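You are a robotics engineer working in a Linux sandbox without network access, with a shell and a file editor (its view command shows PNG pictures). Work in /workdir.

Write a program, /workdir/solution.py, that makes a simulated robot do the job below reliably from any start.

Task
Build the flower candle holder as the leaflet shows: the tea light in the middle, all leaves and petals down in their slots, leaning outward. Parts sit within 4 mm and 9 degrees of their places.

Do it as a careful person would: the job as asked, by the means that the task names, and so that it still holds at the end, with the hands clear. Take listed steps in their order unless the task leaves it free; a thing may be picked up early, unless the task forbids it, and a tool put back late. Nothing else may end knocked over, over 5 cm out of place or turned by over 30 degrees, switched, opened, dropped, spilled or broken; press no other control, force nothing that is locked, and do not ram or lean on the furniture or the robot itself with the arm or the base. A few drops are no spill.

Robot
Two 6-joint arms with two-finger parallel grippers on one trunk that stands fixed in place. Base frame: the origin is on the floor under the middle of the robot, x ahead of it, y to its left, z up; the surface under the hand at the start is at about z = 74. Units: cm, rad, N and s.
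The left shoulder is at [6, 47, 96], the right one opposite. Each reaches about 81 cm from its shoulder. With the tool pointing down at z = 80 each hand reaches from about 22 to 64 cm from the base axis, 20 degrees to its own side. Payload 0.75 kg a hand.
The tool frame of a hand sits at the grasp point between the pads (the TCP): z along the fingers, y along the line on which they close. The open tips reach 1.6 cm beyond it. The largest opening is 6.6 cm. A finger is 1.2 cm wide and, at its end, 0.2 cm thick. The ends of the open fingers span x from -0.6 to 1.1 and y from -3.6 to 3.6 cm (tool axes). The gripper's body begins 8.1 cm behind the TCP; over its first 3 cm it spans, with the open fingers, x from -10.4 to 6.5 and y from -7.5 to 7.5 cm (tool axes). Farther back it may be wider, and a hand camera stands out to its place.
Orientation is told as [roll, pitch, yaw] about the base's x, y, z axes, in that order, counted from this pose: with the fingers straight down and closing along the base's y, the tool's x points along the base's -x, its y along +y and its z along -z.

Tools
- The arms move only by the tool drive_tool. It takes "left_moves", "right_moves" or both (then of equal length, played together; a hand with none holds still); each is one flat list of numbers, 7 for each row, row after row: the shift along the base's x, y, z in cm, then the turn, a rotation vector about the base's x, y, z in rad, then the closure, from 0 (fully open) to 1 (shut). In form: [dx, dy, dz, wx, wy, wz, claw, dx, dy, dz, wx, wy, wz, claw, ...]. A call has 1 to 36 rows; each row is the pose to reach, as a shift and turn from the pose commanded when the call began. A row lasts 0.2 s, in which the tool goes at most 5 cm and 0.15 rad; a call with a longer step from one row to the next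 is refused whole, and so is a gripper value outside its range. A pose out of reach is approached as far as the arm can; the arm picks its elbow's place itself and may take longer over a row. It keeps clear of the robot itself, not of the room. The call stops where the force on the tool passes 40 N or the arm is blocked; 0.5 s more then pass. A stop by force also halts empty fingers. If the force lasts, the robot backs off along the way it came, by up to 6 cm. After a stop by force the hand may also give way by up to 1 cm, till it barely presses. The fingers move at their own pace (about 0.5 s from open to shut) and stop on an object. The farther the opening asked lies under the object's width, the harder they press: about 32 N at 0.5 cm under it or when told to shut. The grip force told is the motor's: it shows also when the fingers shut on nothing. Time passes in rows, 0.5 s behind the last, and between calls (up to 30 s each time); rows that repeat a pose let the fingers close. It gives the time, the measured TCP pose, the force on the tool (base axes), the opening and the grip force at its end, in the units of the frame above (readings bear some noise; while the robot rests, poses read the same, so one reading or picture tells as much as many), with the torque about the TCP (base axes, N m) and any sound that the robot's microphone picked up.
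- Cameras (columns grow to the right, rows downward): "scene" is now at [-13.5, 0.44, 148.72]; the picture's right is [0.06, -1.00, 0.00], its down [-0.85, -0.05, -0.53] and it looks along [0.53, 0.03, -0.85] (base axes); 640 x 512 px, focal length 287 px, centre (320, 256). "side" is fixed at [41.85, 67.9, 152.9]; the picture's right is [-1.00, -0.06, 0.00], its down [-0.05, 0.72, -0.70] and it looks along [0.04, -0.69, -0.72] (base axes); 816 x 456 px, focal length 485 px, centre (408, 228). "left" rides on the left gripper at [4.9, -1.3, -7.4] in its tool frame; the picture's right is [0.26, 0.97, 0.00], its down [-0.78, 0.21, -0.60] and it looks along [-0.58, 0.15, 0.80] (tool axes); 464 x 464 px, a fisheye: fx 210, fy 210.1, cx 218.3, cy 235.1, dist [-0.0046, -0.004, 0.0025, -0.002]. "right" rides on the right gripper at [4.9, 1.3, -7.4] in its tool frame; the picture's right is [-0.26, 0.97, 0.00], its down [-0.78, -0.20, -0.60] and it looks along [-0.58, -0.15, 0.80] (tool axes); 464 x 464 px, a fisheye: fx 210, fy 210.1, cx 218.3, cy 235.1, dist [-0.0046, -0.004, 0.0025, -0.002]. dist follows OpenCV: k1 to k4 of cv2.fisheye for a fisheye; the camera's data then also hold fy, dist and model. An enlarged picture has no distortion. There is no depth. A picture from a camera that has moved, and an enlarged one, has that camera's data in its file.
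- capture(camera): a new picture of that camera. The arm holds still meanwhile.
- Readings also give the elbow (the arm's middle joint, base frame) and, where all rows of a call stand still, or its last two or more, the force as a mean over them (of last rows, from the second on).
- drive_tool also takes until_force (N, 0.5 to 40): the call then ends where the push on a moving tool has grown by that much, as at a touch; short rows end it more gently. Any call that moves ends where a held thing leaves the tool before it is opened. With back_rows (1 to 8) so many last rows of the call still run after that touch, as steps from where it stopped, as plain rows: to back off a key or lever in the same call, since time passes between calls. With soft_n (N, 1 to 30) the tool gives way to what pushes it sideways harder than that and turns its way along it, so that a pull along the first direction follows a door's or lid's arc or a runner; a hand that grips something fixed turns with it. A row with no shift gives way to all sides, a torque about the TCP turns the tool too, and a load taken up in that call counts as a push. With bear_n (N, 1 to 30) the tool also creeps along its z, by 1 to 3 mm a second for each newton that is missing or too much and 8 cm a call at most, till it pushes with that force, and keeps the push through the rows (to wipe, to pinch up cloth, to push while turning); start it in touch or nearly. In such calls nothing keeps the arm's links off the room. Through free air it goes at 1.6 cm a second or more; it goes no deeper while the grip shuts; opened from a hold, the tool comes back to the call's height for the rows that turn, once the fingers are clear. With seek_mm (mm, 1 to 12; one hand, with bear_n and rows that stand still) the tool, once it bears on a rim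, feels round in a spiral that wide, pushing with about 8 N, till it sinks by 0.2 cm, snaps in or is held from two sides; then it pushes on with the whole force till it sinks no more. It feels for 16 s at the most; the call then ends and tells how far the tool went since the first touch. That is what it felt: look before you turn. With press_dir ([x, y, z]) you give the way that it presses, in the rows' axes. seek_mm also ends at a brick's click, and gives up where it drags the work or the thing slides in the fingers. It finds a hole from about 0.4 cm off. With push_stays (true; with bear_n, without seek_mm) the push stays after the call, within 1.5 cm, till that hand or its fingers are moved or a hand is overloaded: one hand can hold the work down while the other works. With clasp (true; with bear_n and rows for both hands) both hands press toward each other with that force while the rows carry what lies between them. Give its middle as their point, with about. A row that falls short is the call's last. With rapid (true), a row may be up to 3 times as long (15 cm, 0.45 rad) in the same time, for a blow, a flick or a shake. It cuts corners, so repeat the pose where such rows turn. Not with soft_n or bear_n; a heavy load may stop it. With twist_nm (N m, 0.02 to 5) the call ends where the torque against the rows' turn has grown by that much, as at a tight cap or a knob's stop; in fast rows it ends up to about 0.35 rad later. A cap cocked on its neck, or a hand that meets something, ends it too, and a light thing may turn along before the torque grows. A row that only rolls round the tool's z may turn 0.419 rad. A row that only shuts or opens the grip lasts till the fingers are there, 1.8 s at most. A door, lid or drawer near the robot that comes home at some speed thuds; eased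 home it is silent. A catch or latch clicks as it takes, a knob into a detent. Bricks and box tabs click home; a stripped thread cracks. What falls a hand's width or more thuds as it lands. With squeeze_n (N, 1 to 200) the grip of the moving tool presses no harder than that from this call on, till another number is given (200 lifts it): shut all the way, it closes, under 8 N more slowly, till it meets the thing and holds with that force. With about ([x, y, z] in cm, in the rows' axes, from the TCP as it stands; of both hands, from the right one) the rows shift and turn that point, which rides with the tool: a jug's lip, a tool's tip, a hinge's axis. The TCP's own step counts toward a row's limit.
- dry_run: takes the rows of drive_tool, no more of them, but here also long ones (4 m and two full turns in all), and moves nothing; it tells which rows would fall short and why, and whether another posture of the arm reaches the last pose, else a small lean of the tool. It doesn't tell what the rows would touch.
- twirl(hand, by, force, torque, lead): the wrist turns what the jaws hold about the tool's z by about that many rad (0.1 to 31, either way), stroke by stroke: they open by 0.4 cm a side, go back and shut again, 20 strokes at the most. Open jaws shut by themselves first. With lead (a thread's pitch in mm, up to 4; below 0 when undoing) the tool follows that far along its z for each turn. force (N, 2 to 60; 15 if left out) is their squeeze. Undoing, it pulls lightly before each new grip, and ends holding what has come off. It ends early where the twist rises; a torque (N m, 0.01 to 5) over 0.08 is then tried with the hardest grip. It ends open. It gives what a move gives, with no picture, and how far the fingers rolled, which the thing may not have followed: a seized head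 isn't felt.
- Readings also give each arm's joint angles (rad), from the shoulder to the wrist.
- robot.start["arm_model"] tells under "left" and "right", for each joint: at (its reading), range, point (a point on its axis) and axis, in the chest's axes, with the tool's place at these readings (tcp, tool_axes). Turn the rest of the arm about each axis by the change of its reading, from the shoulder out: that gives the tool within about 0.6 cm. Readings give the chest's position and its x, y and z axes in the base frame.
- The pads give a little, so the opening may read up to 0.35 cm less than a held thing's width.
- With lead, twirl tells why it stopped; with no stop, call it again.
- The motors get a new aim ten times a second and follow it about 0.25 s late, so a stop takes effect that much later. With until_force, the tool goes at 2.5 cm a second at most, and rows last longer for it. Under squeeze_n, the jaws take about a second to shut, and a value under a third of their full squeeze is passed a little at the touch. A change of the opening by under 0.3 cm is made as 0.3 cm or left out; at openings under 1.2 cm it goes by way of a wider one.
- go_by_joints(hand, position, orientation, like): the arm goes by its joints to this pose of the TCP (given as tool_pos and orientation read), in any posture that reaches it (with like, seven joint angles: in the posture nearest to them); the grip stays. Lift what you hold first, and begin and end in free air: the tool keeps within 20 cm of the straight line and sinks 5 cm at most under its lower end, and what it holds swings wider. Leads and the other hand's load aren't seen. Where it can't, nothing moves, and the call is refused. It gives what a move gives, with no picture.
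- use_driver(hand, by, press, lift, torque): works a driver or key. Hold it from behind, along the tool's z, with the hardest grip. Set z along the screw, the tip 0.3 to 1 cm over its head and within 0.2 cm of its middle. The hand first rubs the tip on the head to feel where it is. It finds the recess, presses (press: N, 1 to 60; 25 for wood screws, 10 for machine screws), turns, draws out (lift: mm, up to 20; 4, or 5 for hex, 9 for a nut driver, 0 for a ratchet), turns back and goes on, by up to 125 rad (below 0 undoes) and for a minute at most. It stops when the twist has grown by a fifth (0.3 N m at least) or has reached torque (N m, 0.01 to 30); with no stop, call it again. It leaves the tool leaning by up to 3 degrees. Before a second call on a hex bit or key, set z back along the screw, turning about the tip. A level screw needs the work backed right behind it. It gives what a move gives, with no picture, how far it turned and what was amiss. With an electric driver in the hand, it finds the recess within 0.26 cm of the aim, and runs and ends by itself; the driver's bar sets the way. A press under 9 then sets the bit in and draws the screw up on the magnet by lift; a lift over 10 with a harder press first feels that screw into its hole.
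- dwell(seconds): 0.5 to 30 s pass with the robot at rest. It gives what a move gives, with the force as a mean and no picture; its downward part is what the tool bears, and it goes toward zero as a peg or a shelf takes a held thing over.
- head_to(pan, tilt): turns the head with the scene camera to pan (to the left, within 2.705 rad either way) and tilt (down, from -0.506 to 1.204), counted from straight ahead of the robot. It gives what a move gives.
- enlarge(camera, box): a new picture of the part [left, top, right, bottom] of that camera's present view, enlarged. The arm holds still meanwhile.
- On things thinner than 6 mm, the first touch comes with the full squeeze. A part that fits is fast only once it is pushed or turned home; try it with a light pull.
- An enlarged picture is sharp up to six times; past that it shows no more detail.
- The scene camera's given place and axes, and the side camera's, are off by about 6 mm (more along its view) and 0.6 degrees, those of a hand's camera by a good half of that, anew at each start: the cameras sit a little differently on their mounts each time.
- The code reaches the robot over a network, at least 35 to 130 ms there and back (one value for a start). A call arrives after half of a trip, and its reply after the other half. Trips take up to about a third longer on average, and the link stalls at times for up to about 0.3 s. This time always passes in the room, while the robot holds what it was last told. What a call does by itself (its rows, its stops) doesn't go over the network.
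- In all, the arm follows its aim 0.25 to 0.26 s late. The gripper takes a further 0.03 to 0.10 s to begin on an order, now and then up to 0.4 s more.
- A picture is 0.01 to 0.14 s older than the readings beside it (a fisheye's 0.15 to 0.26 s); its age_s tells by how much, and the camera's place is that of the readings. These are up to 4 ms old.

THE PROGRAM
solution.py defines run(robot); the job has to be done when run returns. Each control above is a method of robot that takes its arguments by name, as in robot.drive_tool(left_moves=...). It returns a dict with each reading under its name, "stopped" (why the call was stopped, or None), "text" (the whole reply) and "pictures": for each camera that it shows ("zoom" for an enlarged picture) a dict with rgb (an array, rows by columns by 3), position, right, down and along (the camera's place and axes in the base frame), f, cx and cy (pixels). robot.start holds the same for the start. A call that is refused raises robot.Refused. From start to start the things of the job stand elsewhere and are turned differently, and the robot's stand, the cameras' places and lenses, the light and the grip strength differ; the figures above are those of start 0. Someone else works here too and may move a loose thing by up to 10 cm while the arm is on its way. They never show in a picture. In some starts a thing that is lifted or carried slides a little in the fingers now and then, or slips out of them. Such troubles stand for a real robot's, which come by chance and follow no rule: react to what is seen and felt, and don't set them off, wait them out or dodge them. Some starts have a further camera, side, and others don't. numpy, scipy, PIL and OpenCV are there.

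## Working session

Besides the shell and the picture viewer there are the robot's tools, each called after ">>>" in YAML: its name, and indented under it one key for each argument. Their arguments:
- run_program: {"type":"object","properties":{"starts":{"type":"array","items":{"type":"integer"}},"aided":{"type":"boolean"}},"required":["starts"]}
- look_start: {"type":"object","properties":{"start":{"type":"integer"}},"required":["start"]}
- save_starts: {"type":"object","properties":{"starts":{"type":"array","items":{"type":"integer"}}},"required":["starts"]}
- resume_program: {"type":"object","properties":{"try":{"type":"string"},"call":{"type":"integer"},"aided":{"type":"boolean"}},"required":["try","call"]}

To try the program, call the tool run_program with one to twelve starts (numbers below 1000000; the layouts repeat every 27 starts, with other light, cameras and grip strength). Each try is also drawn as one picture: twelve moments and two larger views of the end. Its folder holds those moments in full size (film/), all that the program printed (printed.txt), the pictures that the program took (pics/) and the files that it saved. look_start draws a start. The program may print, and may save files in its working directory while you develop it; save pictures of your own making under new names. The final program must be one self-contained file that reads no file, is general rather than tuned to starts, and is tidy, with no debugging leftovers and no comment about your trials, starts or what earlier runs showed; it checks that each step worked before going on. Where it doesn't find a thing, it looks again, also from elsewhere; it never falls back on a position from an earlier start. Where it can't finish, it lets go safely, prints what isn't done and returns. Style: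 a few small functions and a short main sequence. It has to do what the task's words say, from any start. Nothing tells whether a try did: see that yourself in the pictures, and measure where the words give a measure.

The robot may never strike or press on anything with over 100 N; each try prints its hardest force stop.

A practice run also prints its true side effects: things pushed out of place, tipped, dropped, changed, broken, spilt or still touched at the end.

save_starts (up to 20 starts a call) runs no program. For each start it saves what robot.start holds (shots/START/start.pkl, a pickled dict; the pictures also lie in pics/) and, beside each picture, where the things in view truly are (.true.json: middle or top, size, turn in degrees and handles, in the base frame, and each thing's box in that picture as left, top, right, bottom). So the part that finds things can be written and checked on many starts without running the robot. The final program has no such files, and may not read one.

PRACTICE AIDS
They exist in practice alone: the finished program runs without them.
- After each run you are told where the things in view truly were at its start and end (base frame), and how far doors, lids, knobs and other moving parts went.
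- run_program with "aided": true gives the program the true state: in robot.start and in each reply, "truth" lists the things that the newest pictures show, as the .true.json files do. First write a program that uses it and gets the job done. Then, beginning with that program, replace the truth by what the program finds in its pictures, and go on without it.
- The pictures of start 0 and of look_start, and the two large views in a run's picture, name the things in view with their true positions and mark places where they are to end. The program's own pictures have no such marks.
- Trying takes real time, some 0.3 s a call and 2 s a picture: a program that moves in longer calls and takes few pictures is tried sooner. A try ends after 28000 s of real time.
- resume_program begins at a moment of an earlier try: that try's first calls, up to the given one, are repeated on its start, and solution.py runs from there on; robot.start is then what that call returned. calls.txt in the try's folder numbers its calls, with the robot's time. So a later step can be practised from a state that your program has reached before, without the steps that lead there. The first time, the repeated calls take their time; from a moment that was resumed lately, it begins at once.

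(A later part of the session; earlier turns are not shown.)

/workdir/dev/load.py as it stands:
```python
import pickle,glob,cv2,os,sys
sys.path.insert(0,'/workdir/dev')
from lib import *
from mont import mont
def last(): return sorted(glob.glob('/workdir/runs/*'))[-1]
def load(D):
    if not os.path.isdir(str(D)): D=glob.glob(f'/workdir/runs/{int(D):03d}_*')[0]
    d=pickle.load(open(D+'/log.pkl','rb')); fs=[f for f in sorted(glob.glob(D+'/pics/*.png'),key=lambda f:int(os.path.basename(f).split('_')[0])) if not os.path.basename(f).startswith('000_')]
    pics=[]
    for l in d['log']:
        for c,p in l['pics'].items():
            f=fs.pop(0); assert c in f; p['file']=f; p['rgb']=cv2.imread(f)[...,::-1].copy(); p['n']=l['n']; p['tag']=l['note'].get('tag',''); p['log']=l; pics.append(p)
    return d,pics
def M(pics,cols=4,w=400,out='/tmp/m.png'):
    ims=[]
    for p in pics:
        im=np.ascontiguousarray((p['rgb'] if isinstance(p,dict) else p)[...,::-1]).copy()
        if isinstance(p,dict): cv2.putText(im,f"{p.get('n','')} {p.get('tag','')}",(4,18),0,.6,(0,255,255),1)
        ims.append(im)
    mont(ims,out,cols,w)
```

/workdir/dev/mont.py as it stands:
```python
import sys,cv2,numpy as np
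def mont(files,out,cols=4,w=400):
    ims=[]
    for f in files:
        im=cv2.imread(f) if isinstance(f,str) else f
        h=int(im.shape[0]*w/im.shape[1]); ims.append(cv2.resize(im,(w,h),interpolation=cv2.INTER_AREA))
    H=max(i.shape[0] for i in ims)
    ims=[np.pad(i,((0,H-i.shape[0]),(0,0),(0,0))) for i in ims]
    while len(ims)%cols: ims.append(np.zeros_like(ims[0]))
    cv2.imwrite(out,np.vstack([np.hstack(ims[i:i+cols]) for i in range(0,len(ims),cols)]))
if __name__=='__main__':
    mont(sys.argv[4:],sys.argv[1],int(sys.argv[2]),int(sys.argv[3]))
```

>>> run_program:
  starts: [2,3,5,6,9,10,17,24]
  aided: true

```text
start 2: the program ran to its end; ended at 24 s after 23 calls; force stops 0; side effects: none; picture: runs/011_start2/film.png
truly, at the start (base frame, cm): flower base middle [48.2, -3.1, 75.2], turned -61.0 degrees; yellow tea light middle [51.2, 13.3, 74.7], turned -68.0 degrees; clay leaf middle [46.7, 36.4, 77.0], turned -98.0 degrees; clay leaf middle [45.5, 28.5, 77.0], turned -98.0 degrees; clay leaf middle [44.4, 20.6, 77.0], turned -98.0 degrees; clay leaf middle [55.0, 31.2, 77.0], turned -98.0 degrees; clay leaf middle [53.9, 23.3, 77.0], turned -98.0 degrees; clay petal middle [46.6, -18.0, 77.8], turned -80.0 degrees; clay petal middle [47.9, -25.9, 77.9], turned -80.0 degrees; clay petal middle [49.3, -33.8, 77.8], turned -80.0 degrees; clay petal middle [56.1, -20.4, 77.8], turned -80.0 degrees; clay petal middle [57.5, -28.3, 77.8], turned -80.0 degrees; leaf stand middle [47.7, 28.2, 74.9], turned -98.0 degrees; petal stand middle [50.3, -25.5, 74.9], turned -80.0 degrees
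truly, at the end (base frame, cm): flower base middle [48.2, -3.1, 75.2], turned -61.0 degrees; yellow tea light middle [51.2, 13.3, 74.7], turned -68.0 degrees; clay leaf middle [46.7, 36.4, 77.0], turned -98.0 degrees; clay leaf middle [45.5, 28.5, 77.0], turned -98.0 degrees; clay leaf middle [44.4, 20.6, 77.0], turned -98.0 degrees; clay leaf middle [55.0, 31.2, 77.0], turned -98.0 degrees; clay leaf middle [53.9, 23.3, 77.0], turned -98.0 degrees; clay petal middle [46.6, -18.0, 77.8], turned -80.0 degrees; clay petal middle [47.9, -25.9, 77.9], turned -80.0 degrees; clay petal middle [49.3, -33.8, 77.8], turned -80.0 degrees; clay petal middle [56.1, -20.4, 77.8], turned -80.0 degrees; clay petal middle [57.5, -28.3, 77.8], turned -80.0 degrees; leaf stand middle [47.7, 28.2, 74.9], turned -98.0 degrees; petal stand middle [50.3, -25.5, 74.9], turned -80.0 degrees

start 3: the program ran to its end; ended at 25 s after 23 calls; force stops 0; side effects: none; picture: runs/011_start3/film.png
truly, at the start (base frame, cm): flower base middle [48.8, -1.0, 75.2], turned -85.0 degrees; yellow tea light middle [38.7, 14.0, 74.7], turned -107.0 degrees; clay leaf middle [52.0, 40.8, 77.0], turned -118.0 degrees; clay leaf middle [48.2, 33.8, 77.0], turned -118.0 degrees; clay leaf middle [44.4, 26.7, 77.0], turned -118.0 degrees; clay leaf middle [58.0, 33.0, 77.0], turned -118.0 degrees; clay leaf middle [54.2, 26.0, 77.0], turned -118.0 degrees; clay petal middle [61.5, -14.1, 77.8], turned -127.0 degrees; clay petal middle [56.6, -20.5, 77.9], turned -127.0 degrees; clay petal middle [51.7, -26.8, 77.8], turned -127.0 degrees; clay petal middle [66.2, -22.8, 77.8], turned -127.0 degrees; clay petal middle [61.3, -29.1, 77.8], turned -127.0 degrees; petal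 stand middle [58.5, -21.9, 74.9], turned -127.0 degrees; leaf stand middle [50.2, 32.7, 74.9], turned -118.0 degrees
truly, at the end (base frame, cm): flower base middle [48.8, -1.0, 75.2], turned -85.0 degrees; yellow tea light middle [38.7, 14.0, 74.7], turned -107.0 degrees; clay leaf middle [52.0, 40.8, 77.0], turned -118.0 degrees; clay leaf middle [48.2, 33.8, 77.0], turned -118.0 degrees; clay leaf middle [44.4, 26.7, 77.0], turned -118.0 degrees; clay leaf middle [58.0, 33.0, 77.0], turned -118.0 degrees; clay leaf middle [54.2, 26.0, 77.0], turned -118.0 degrees; clay petal middle [61.5, -14.1, 77.8], turned -127.0 degrees; clay petal middle [56.6, -20.5, 77.9], turned -127.0 degrees; clay petal middle [51.7, -26.8, 77.8], turned -127.0 degrees; clay petal middle [66.2, -22.8, 77.8], turned -127.0 degrees; clay petal middle [61.3, -29.1, 77.8], turned -127.0 degrees; leaf stand middle [50.2, 32.7, 74.9], turned -118.0 degrees

start 5: the program ran to its end; ended at 24 s after 23 calls; force stops 0; side effects: none; picture: runs/011_start5/film.png
truly, at the start (base frame, cm): flower base middle [48.9, -2.0, 75.2], turned -107.0 degrees; yellow tea light middle [44.7, 15.7, 74.7], turned -120.0 degrees; clay leaf middle [54.5, 39.9, 77.0], turned -115.0 degrees; clay leaf middle [51.2, 32.6, 77.0], turned -115.0 degrees; clay leaf middle [47.8, 25.4, 77.0], turned -115.0 degrees; clay leaf middle [61.0, 32.5, 77.0], turned -115.0 degrees; clay leaf middle [57.7, 25.2, 77.0], turned -115.0 degrees; clay petal middle [54.2, -25.6, 77.8], turned -54.0 degrees; clay petal middle [58.9, -32.1, 77.9], turned -54.0 degrees; clay petal middle [63.6, -38.6, 77.8], turned -54.0 degrees; clay petal middle [63.9, -23.6, 77.8], turned -54.0 degrees; clay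 petal middle [68.5, -30.1, 77.8], turned -54.0 degrees; leaf stand middle [53.2, 31.7, 74.9], turned -115.0 degrees
truly, at the end (base frame, cm): flower base middle [48.9, -2.0, 75.2], turned -107.0 degrees; yellow tea light middle [44.7, 15.7, 74.7], turned -120.0 degrees; clay leaf middle [54.5, 39.9, 77.0], turned -115.0 degrees; clay leaf middle [51.2, 32.6, 77.0], turned -115.0 degrees; clay leaf middle [47.8, 25.4, 77.0], turned -115.0 degrees; clay leaf middle [61.0, 32.5, 77.0], turned -115.0 degrees; clay leaf middle [57.7, 25.2, 77.0], turned -115.0 degrees; clay petal middle [54.2, -25.6, 77.8], turned -54.0 degrees; clay petal middle [58.9, -32.1, 77.9], turned -54.0 degrees; clay petal middle [63.6, -38.6, 77.8], turned -54.0 degrees; clay petal middle [63.9, -23.6, 77.8], turned -54.0 degrees; clay petal middle [68.5, -30.1, 77.8], turned -54.0 degrees; leaf stand middle [53.2, 31.7, 74.9], turned -115.0 degrees; petal stand middle [60.8, -30.7, 74.9], turned -54.0 degrees

start 6: the program ran to its end; ended at 27 s after 23 calls; force stops 0; side effects: none; picture: runs/011_start6/film.png
truly, at the start (base frame, cm): flower base middle [46.9, 0.6, 75.2], turned -102.0 degrees; yellow tea light middle [47.4, 13.0, 74.7], turned -81.0 degrees; clay leaf middle [48.3, 36.8, 77.0], turned -104.0 degrees; clay leaf middle [46.4, 29.0, 77.0], turned -104.0 degrees; clay leaf middle [44.5, 21.2, 77.0], turned -104.0 degrees; clay leaf middle [56.1, 30.8, 77.0], turned -104.0 degrees; clay leaf middle [54.2, 23.0, 77.0], turned -104.0 degrees; clay petal middle [55.3, -19.7, 77.8], turned -90.0 degrees; clay petal middle [55.2, -27.7, 77.9], turned -90.0 degrees; clay petal middle [55.2, -35.7, 77.8], turned -90.0 degrees; clay petal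 middle [64.3, -23.8, 77.8], turned -90.0 degrees; clay petal middle [64.2, -31.8, 77.8], turned -90.0 degrees; leaf stand middle [48.6, 28.5, 74.9], turned -104.0 degrees; leaflet middle [78.5, 23.2, 87.3], turned -97.0 degrees
truly, at the end (base frame, cm): flower base middle [46.9, 0.6, 75.2], turned -102.0 degrees; yellow tea light middle [47.4, 13.0, 74.7], turned -81.0 degrees; clay leaf middle [48.3, 36.8, 77.0], turned -104.0 degrees; clay leaf middle [46.4, 29.0, 77.0], turned -104.0 degrees; clay leaf middle [44.5, 21.2, 77.0], turned -104.0 degrees; clay leaf middle [56.1, 30.8, 77.0], turned -104.0 degrees; clay leaf middle [54.2, 23.0, 77.0], turned -104.0 degrees; clay petal middle [55.3, -19.7, 77.8], turned -90.0 degrees; clay petal middle [55.2, -27.7, 77.9], turned -90.0 degrees; clay petal middle [55.2, -35.7, 77.8], turned -90.0 degrees; clay petal middle [64.3, -23.8, 77.8], turned -90.0 degrees; clay petal middle [64.2, -31.8, 77.8], turned -90.0 degrees; leaf stand middle [48.6, 28.5, 74.9], turned -104.0 degrees; petal stand middle [57.6, -27.7, 74.9], turned -90.0 degrees

start 9: the program ran to its end; ended at 27 s after 23 calls; force stops 0; side effects: none; picture: runs/011_start9/film.png
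truly, at the start (base frame, cm): flower base middle [50.1, -2.8, 75.2], turned -73.0 degrees; yellow tea light middle [52.0, 9.3, 74.7], turned -111.0 degrees; clay leaf middle [39.1, 37.2, 77.0], turned -84.0 degrees; clay leaf middle [40.0, 29.3, 77.0], turned -84.0 degrees; clay leaf middle [40.9, 21.3, 77.0], turned -84.0 degrees; clay leaf middle [48.5, 34.3, 77.0], turned -84.0 degrees; clay leaf middle [49.4, 26.3, 77.0], turned -84.0 degrees; clay petal middle [62.3, -20.2, 77.8], turned -119.0 degrees; clay petal middle [58.5, -27.2, 77.9], turned -119.0 degrees; clay petal middle [54.6, -34.2, 77.8], turned -119.0 degrees; clay petal middle [68.3, -28.1, 77.8], turned -119.0 degrees; clay petal middle [64.4, -35.0, 77.8], turned -119.0 degrees; leaf stand middle [42.2, 29.5, 74.9], turned -84.0 degrees
truly, at the end (base frame, cm): flower base middle [50.1, -2.8, 75.2], turned -73.0 degrees; yellow tea light middle [52.0, 9.3, 74.7], turned -111.0 degrees; clay leaf middle [39.1, 37.2, 77.0], turned -84.0 degrees; clay leaf middle [40.0, 29.3, 77.0], turned -84.0 degrees; clay leaf middle [40.9, 21.3, 77.0], turned -84.0 degrees; clay leaf middle [48.5, 34.3, 77.0], turned -84.0 degrees; clay leaf middle [49.4, 26.3, 77.0], turned -84.0 degrees; clay petal middle [62.3, -20.2, 77.8], turned -119.0 degrees; clay petal middle [58.5, -27.2, 77.9], turned -119.0 degrees; clay petal middle [54.6, -34.2, 77.8], turned -119.0 degrees; clay petal middle [68.3, -28.1, 77.8], turned -119.0 degrees; clay petal middle [64.4, -35.0, 77.8], turned -119.0 degrees; leaf stand middle [42.2, 29.5, 74.9], turned -84.0 degrees; petal stand middle [60.5, -28.3, 74.9], turned -119.0 degrees

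start 10: the program ran to its end; ended at 24 s after 23 calls; force stops 0; side effects: none; picture: runs/011_start10/film.png
truly, at the start (base frame, cm): flower base middle [47.2, -1.7, 75.2], turned -55.0 degrees; yellow tea light middle [46.3, 13.7, 74.7], turned -117.0 degrees; clay leaf middle [47.3, 38.4, 77.0], turned -116.0 degrees; clay leaf middle [43.8, 31.2, 77.0], turned -116.0 degrees; clay leaf middle [40.3, 24.0, 77.0], turned -116.0 degrees; clay leaf middle [53.7, 30.9, 77.0], turned -116.0 degrees; clay leaf middle [50.2, 23.7, 77.0], turned -116.0 degrees; clay petal middle [33.8, -25.1, 77.8], turned -53.0 degrees; clay petal middle [38.6, -31.4, 77.9], turned -53.0 degrees; clay petal middle [43.5, -37.8, 77.8], turned -53.0 degrees; clay petal middle [43.4, -22.8, 77.8], turned -53.0 degrees; clay petal middle [48.2, -29.2, 77.8], turned -53.0 degrees; petal stand middle [40.5, -30.0, 74.9], turned -53.0 degrees; leaf stand middle [45.8, 30.3, 74.9], turned -116.0 degrees
truly, at the end (base frame, cm): flower base middle [47.2, -1.7, 75.2], turned -55.0 degrees; yellow tea light middle [46.3, 13.7, 74.7], turned -117.0 degrees; clay leaf middle [47.3, 38.4, 77.0], turned -116.0 degrees; clay leaf middle [43.8, 31.2, 77.0], turned -116.0 degrees; clay leaf middle [40.3, 24.0, 77.0], turned -116.0 degrees; clay leaf middle [53.7, 30.9, 77.0], turned -116.0 degrees; clay leaf middle [50.2, 23.7, 77.0], turned -116.0 degrees; clay petal middle [33.8, -25.1, 77.8], turned -53.0 degrees; clay petal middle [38.6, -31.4, 77.9], turned -53.0 degrees; clay petal middle [43.5, -37.8, 77.8], turned -53.0 degrees; clay petal middle [43.4, -22.8, 77.8], turned -53.0 degrees; clay petal middle [48.2, -29.2, 77.8], turned -53.0 degrees; petal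 stand middle [40.5, -30.0, 74.9], turned -53.0 degrees; leaf stand middle [45.8, 30.3, 74.9], turned -116.0 degrees

start 17: the program ran to its end; ended at 25 s after 23 calls; force stops 0; side effects: none; picture: runs/011_start17/film.png
truly, at the start (base frame, cm): flower base middle [53.2, 2.0, 75.2], turned -94.0 degrees; yellow tea light middle [39.7, 10.3, 74.7], turned -90.0 degrees; clay leaf middle [37.6, 36.5, 77.0], turned -95.0 degrees; clay leaf middle [36.8, 28.5, 77.0], turned -95.0 degrees; clay leaf middle [36.1, 20.6, 77.0], turned -95.0 degrees; clay leaf middle [46.2, 31.7, 77.0], turned -95.0 degrees; clay leaf middle [45.4, 23.7, 77.0], turned -95.0 degrees; clay petal middle [47.7, -17.1, 77.8], turned -129.0 degrees; clay petal middle [42.7, -23.3, 77.9], turned -129.0 degrees; clay petal middle [37.6, -29.5, 77.8], turned -129.0 degrees; clay petal middle [52.2, -25.8, 77.8], turned -129.0 degrees; clay petal middle [47.1, -32.0, 77.8], turned -129.0 degrees; leaf stand middle [39.1, 28.3, 74.9], turned -95.0 degrees; petal stand middle [44.5, -24.7, 74.9], turned -129.0 degrees; leaflet middle [66.9, 41.9, 87.3], turned -106.0 degrees
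truly, at the end (base frame, cm): flower base middle [53.2, 2.0, 75.2], turned -94.0 degrees; yellow tea light middle [39.7, 10.3, 74.7], turned -90.0 degrees; clay leaf middle [37.6, 36.5, 77.0], turned -95.0 degrees; clay leaf middle [36.8, 28.5, 77.0], turned -95.0 degrees; clay leaf middle [36.1, 20.6, 77.0], turned -95.0 degrees; clay leaf middle [46.2, 31.7, 77.0], turned -95.0 degrees; clay leaf middle [45.4, 23.7, 77.0], turned -95.0 degrees; clay petal middle [47.7, -17.1, 77.8], turned -129.0 degrees; clay petal middle [42.7, -23.3, 77.9], turned -129.0 degrees; clay petal middle [37.6, -29.5, 77.8], turned -129.0 degrees; clay petal middle [52.2, -25.8, 77.8], turned -129.0 degrees; clay petal middle [47.1, -32.0, 77.8], turned -129.0 degrees; leaf stand middle [39.1, 28.3, 74.9], turned -95.0 degrees; petal stand middle [44.5, -24.7, 74.9], turned -129.0 degrees; leaflet middle [66.9, 41.9, 87.3], turned -106.0 degrees

start 24: the program ran to its end; ended at 26 s after 23 calls; force stops 0; side effects: none; picture: runs/011_start24/film.png
truly, at the start (base frame, cm): flower base middle [48.3, -0.7, 75.2], turned -113.0 degrees; yellow tea light middle [32.4, 4.6, 74.7], turned -92.0 degrees; clay leaf middle [36.4, 35.1, 77.0], turned -50.0 degrees; clay leaf middle [41.5, 28.9, 77.0], turned -50.0 degrees; clay leaf middle [46.6, 22.8, 77.0], turned -50.0 degrees; clay leaf middle [45.9, 37.7, 77.0], turned -50.0 degrees; clay leaf middle [51.0, 31.6, 77.0], turned -50.0 degrees; clay petal middle [63.5, -19.1, 77.8], turned -105.0 degrees; clay petal middle [61.5, -26.9, 77.9], turned -105.0 degrees; clay petal middle [59.4, -34.6, 77.8], turned -105.0 degrees; clay petal middle [71.2, -25.3, 77.8], turned -105.0 degrees; clay petal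 middle [69.2, -33.0, 77.8], turned -105.0 degrees; leaf stand middle [43.2, 30.3, 74.9], turned -50.0 degrees; leaflet middle [75.0, 36.4, 87.3], turned -109.0 degrees
truly, at the end (base frame, cm): flower base middle [48.3, -0.7, 75.2], turned -113.0 degrees; yellow tea light middle [32.4, 4.6, 74.7], turned -92.0 degrees; clay leaf middle [36.4, 35.1, 77.0], turned -50.0 degrees; clay leaf middle [41.5, 28.9, 77.0], turned -50.0 degrees; clay leaf middle [46.6, 22.8, 77.0], turned -50.0 degrees; clay leaf middle [45.9, 37.7, 77.0], turned -50.0 degrees; clay leaf middle [51.0, 31.6, 77.0], turned -50.0 degrees; clay petal middle [63.5, -19.1, 77.8], turned -105.0 degrees; clay petal middle [61.5, -26.9, 77.9], turned -105.0 degrees; clay petal middle [59.4, -34.6, 77.8], turned -105.0 degrees; clay petal middle [71.2, -25.3, 77.8], turned -105.0 degrees; clay petal middle [69.2, -33.0, 77.8], turned -105.0 degrees; leaf stand middle [43.2, 30.3, 74.9], turned -50.0 degrees
```

```bash
cd /workdir/dev; python3 -c "
from load import *
d,P=load('/workdir/runs/011_start3'); F=[p for p in P if p['tag']=='finger']; print([p['log']['note']['w'] for p in F])
for p in F: p['rgb']=(255*(p['rgb']/255.)**.55).astype(np.uint8)
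S=[p for p in P if p['tag']=='survey']
M(F[:2]+F[3:5]+S+[load('/workdir/runs/011_start24')[1][1]],3,520)"
```

```text
[6.61, 3.31, 0.99, 6.61, 3.31, 0.99]
```

View /tmp/m.png

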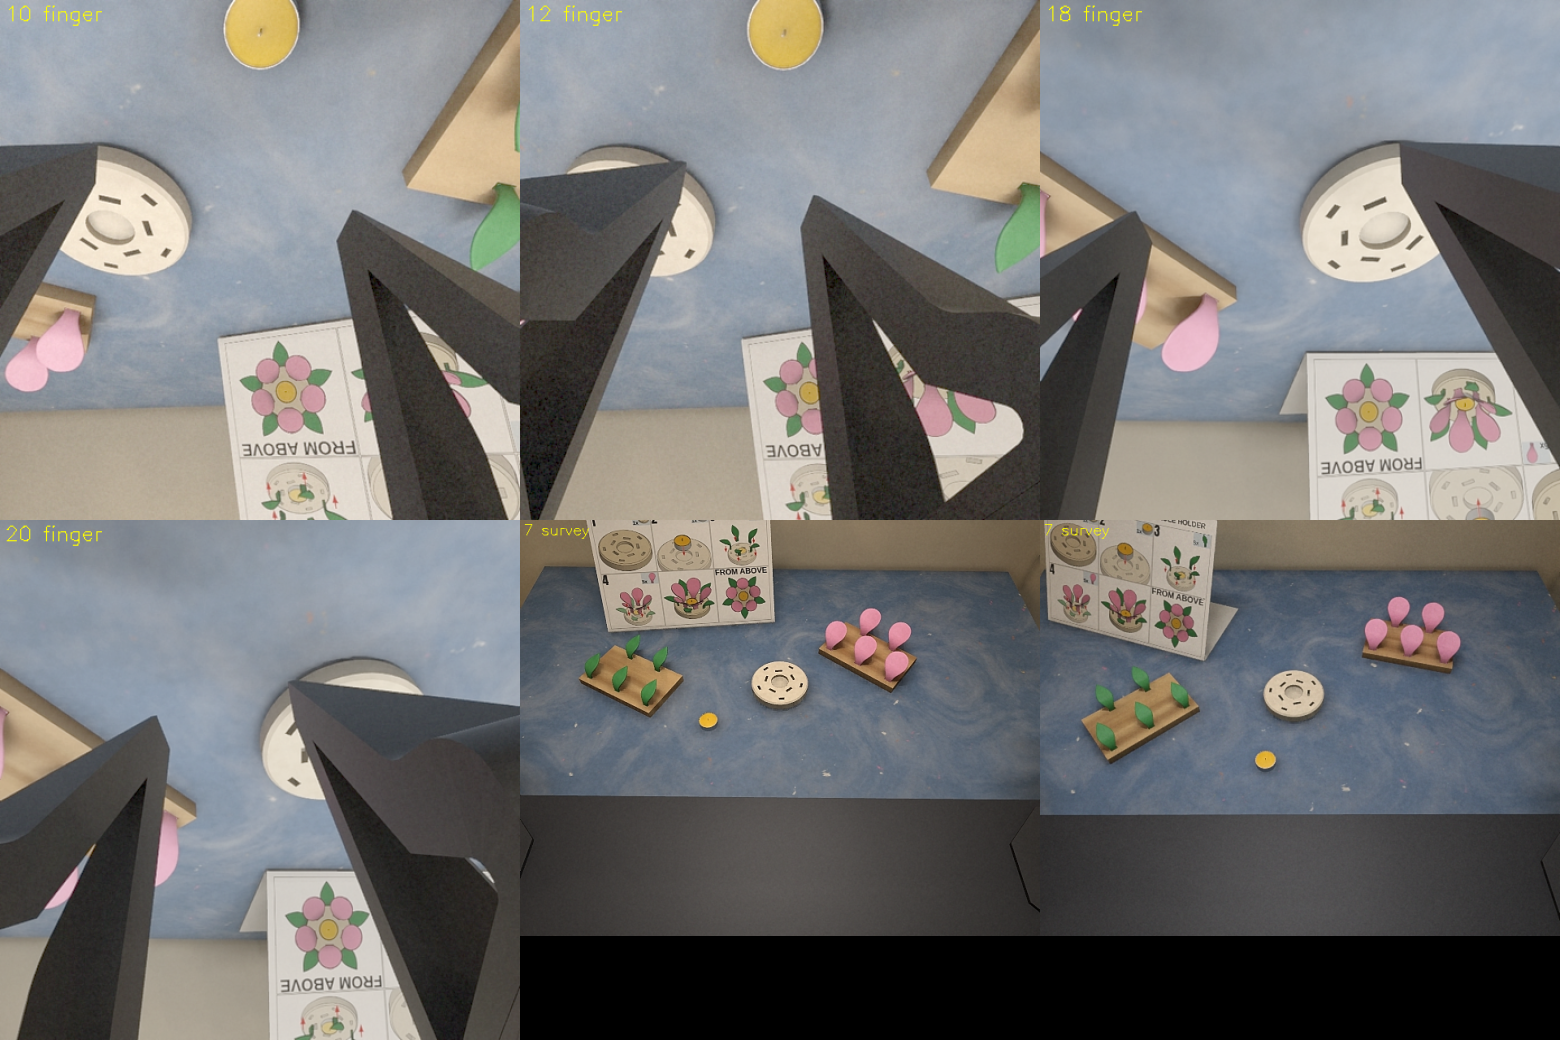

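```bash
cd /workdir; ls; ls dev runs; cat dev/lib.py
```

```text
dev
pics
runs
shots
solution.py
start0
dev:
basefine.py
e1.py
e2.py
e3.py
e4.py
e5.py
e6.py
fitbase.py
fitshape.py
layouts.py
leaf_g.npy
lib.py
load.py
mk.sh
mont.py
petal_g.npy
plot.py
shape.py
vis0.py

runs:
002_start1
004_start1
005_start1
006_start14
007_start13
008_start15
009_start15
009_start3
010_start15
011_start10
011_start17
011_start2
011_start24
011_start3
011_start5
011_start6
011_start9
import numpy as np, cv2, pickle
from scipy.spatial.transform import Rotation as Rot
np.set_printoptions(precision=3,suppress=True,linewidth=160)
DOWN=np.diag([-1.,1,-1])
def rv(v): return cv2.Rodrigues(np.asarray(v,float))[0]
def lg(R): return Rot.from_matrix(R).as_rotvec()
def T(R=np.eye(3),p=(0,0,0)):
    M=np.eye(4); M[:3,:3]=R; M[:3,3]=p; return M
def inv(M): return T(M[:3,:3].T,-M[:3,:3].T@M[:3,3])
def aim(p,az=0,pitch=0,roll=0):
    "tool at p, leaning by pitch toward azimuth az (degrees)"
    return T(rv([0,0,np.radians(az)])@rv([np.radians(roll),0,0])@rv([0,-np.radians(pitch),0])@DOWN,p)
def read(r,h): return T(Rot.from_euler('xyz',r[h+'_orientation']).as_matrix()@DOWN,r[h+'_tool_pos'])
IDX=[0,1,3,4,5,6]
class Kin:
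    def __init__(s,start,h):
        m=start['arm_model'][h]; C=T(np.array(start['chest axes']).T,start['chest position'])
        s.q0=np.array(m['at'])[IDX]; s.lim=np.array(m['range'])[IDX]
        s.P=np.array(m['point'])[IDX]@C[:3,:3].T+C[:3,3]
        A=np.array(m['axis'])[IDX]@C[:3,:3].T; s.A=A/np.linalg.norm(A,axis=1)[:,None]
        s.M=C@T(Rot.from_matrix(np.array(m['tool_axes']).T).as_matrix(),m['tcp'])
    def fk(s,q):
        G=np.eye(4); ax=[];pt=[]
        for a,p,d in zip(s.A,s.P,q-s.q0):
            ax.append(G[:3,:3]@a); pt.append(G[:3,:3]@p+G[:3,3]); R=rv(a*d); G=G@T(R,p-R@p)
        G=G@s.M; ax=np.array(ax)
        return G,np.hstack([np.cross(ax,G[:3,3]-np.array(pt)),ax]).T
    def ik(s,G,q):
        q=np.array(q,float); W=np.array([1,1,1,20,20,20.])
        for _ in range(60):
            F,J=s.fk(q); e=np.r_[G[:3,3]-F[:3,3],lg(G[:3,:3]@F[:3,:3].T)]*W
            if np.linalg.norm(e)<1e-4: break
            J=J*W[:,None]; d=J.T@np.linalg.solve(J@J.T+.05*np.eye(6),e)
            q=np.clip(q+d*min(1,.3/np.abs(d).max()),*s.lim.T)
        return q,np.linalg.norm(e)
class Log:
    def __init__(s,robot): s.r=robot; s.log=[]; s.start=robot.start; s.Refused=robot.Refused; s.n=0
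    def __getattr__(s,name):
        def f(**k):
            r=getattr(s.r,name)(**k); s.n+=1
            s.log.append(dict(n=s.n,call=name,args=k,reply={a:b for a,b in r.items() if a!='pictures'},
               pics={c:{a:b for a,b in p.items() if a!='rgb'} for c,p in r['pictures'].items()},note={}))
            return r
        return f
    def note(s,**k): s.log[-1]['note'].update(k)
    def save(s): pickle.dump(dict(start={a:b for a,b in s.start.items() if a!='pictures'},log=s.log),open('log.pkl','wb'))
class Arm:
    def __init__(s,robot,h):
        s.robot=robot; s.h=h; s.k=Kin(robot.start,h); s.r=robot.start; s.cmd=T(DOWN,robot.start[h+'_tool_pos']); s.claw=0; s.qc=s.k.q0
    @property
    def pose(s): return read(s.r,s.h)
    @property
    def q(s): return np.array(s.r[s.h+'_joint angles'])[IDX]
    def go(s,*goals,claw=None,step=3,turn=.12,hold=1,**kw):
        if claw is not None: s.claw=claw
        path=[];cur=s.cmd
        for G in goals:
            d=G[:3,3]-cur[:3,3]; w=lg(G[:3,:3]@cur[:3,:3].T)
            n=int(max(1,np.ceil(np.linalg.norm(d)/step),np.ceil(np.linalg.norm(w)/turn)))
            path+=[T(rv(w*i/n)@cur[:3,:3],cur[:3,3]+d*i/n) for i in range(1,n+1)]; cur=G
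        path+=[cur]*hold
        while path:
            part,path=path[:20],path[20:]; rows=[]
            for P in part: rows+=[*(P[:3,3]-s.cmd[:3,3]),*lg(P[:3,:3]@s.cmd[:3,:3].T),s.claw]
            s.r=s.robot.drive_tool(**{s.h+'_moves':[float(x) for x in rows]},**kw); s.cmd=part[-1]
            s.robot.note(h=s.h,cmd=s.cmd.copy())
            if s.r['stopped']:
                print('STOP',s.r['stopped']); s.cmd=s.pose; break
        return s.r
    def show(s,tag=''):
        s.qc,e=s.k.ik(s.cmd,s.q); qm,_=s.k.ik(s.pose,s.q)
        print(s.robot.n,tag,s.h[0],'cmd',s.cmd[:3,3].round(2),'err',(s.pose[:3,3]-s.cmd[:3,3]).round(2),'dq mrad',((s.q-s.qc)*1e3).round(0),'F',s.r[s.h+'_force'],'w',s.r[s.h+'_width'],'ik%.2f'%e if e>.01 else '')
def shift(G,d): return T(G[:3,:3],G[:3,3]+np.array(d,float))
def things(r,name): return [t for t in r['truth'] if name in t['name']]
def campose(p):
    return T(Rot.from_matrix(np.array([p['right'],p['down'],p['along']]).T).as_matrix(),p['position'])
def proj_cam(p,X):
    X=np.asarray(X,float)
    if p.get('model')=='fisheye':
        r=np.hypot(X[...,0],X[...,1])+1e-9; t=np.arctan2(r,X[...,2]); k=p['dist']
        s=t*(1+k[0]*t**2+k[1]*t**4+k[2]*t**6+k[3]*t**8)/r
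    else: s=1/X[...,2]
    return np.stack([p['f']*s*X[...,0]+p['cx'],p.get('fy',p['f'])*s*X[...,1]+p['cy']],-1)
def xf(M,X): return np.asarray(X,float)@M[:3,:3].T+M[:3,3]
def proj(p,X): return proj_cam(p,xf(inv(campose(p)),X))
def zoom(R,cam,p,X,rad):
    c=proj(p,X); d=np.linalg.norm(np.array(X)-p['position']); w=rad/d*p['f']
    H,W=p['rgb'].shape[:2]; a=W/H if cam=='side' else 1
    box=[max(0,c[0]-w*a),max(0,c[1]-w),min(W,c[0]+w*a),min(H,c[1]+w)]
    return R.enlarge(camera=cam,box=[int(b) for b in box])['pictures']['zoom']
def settle(A,G,n=2,**kw):
    A.go(G,**kw)
    for _ in range(n):
        e=G[:3,3]-A.pose[:3,3]
        A.go(shift(A.cmd,e))
def jump(A,G):
    A.r=A.robot.go_by_joints(hand=A.h,position=[float(x) for x in G[:3,3]],orientation=[float(x) for x in Rot.from_matrix(G[:3,:3]@DOWN).as_euler('xyz')]); A.cmd=G.copy(); A.robot.note(h=A.h,cmd=G.copy())
```

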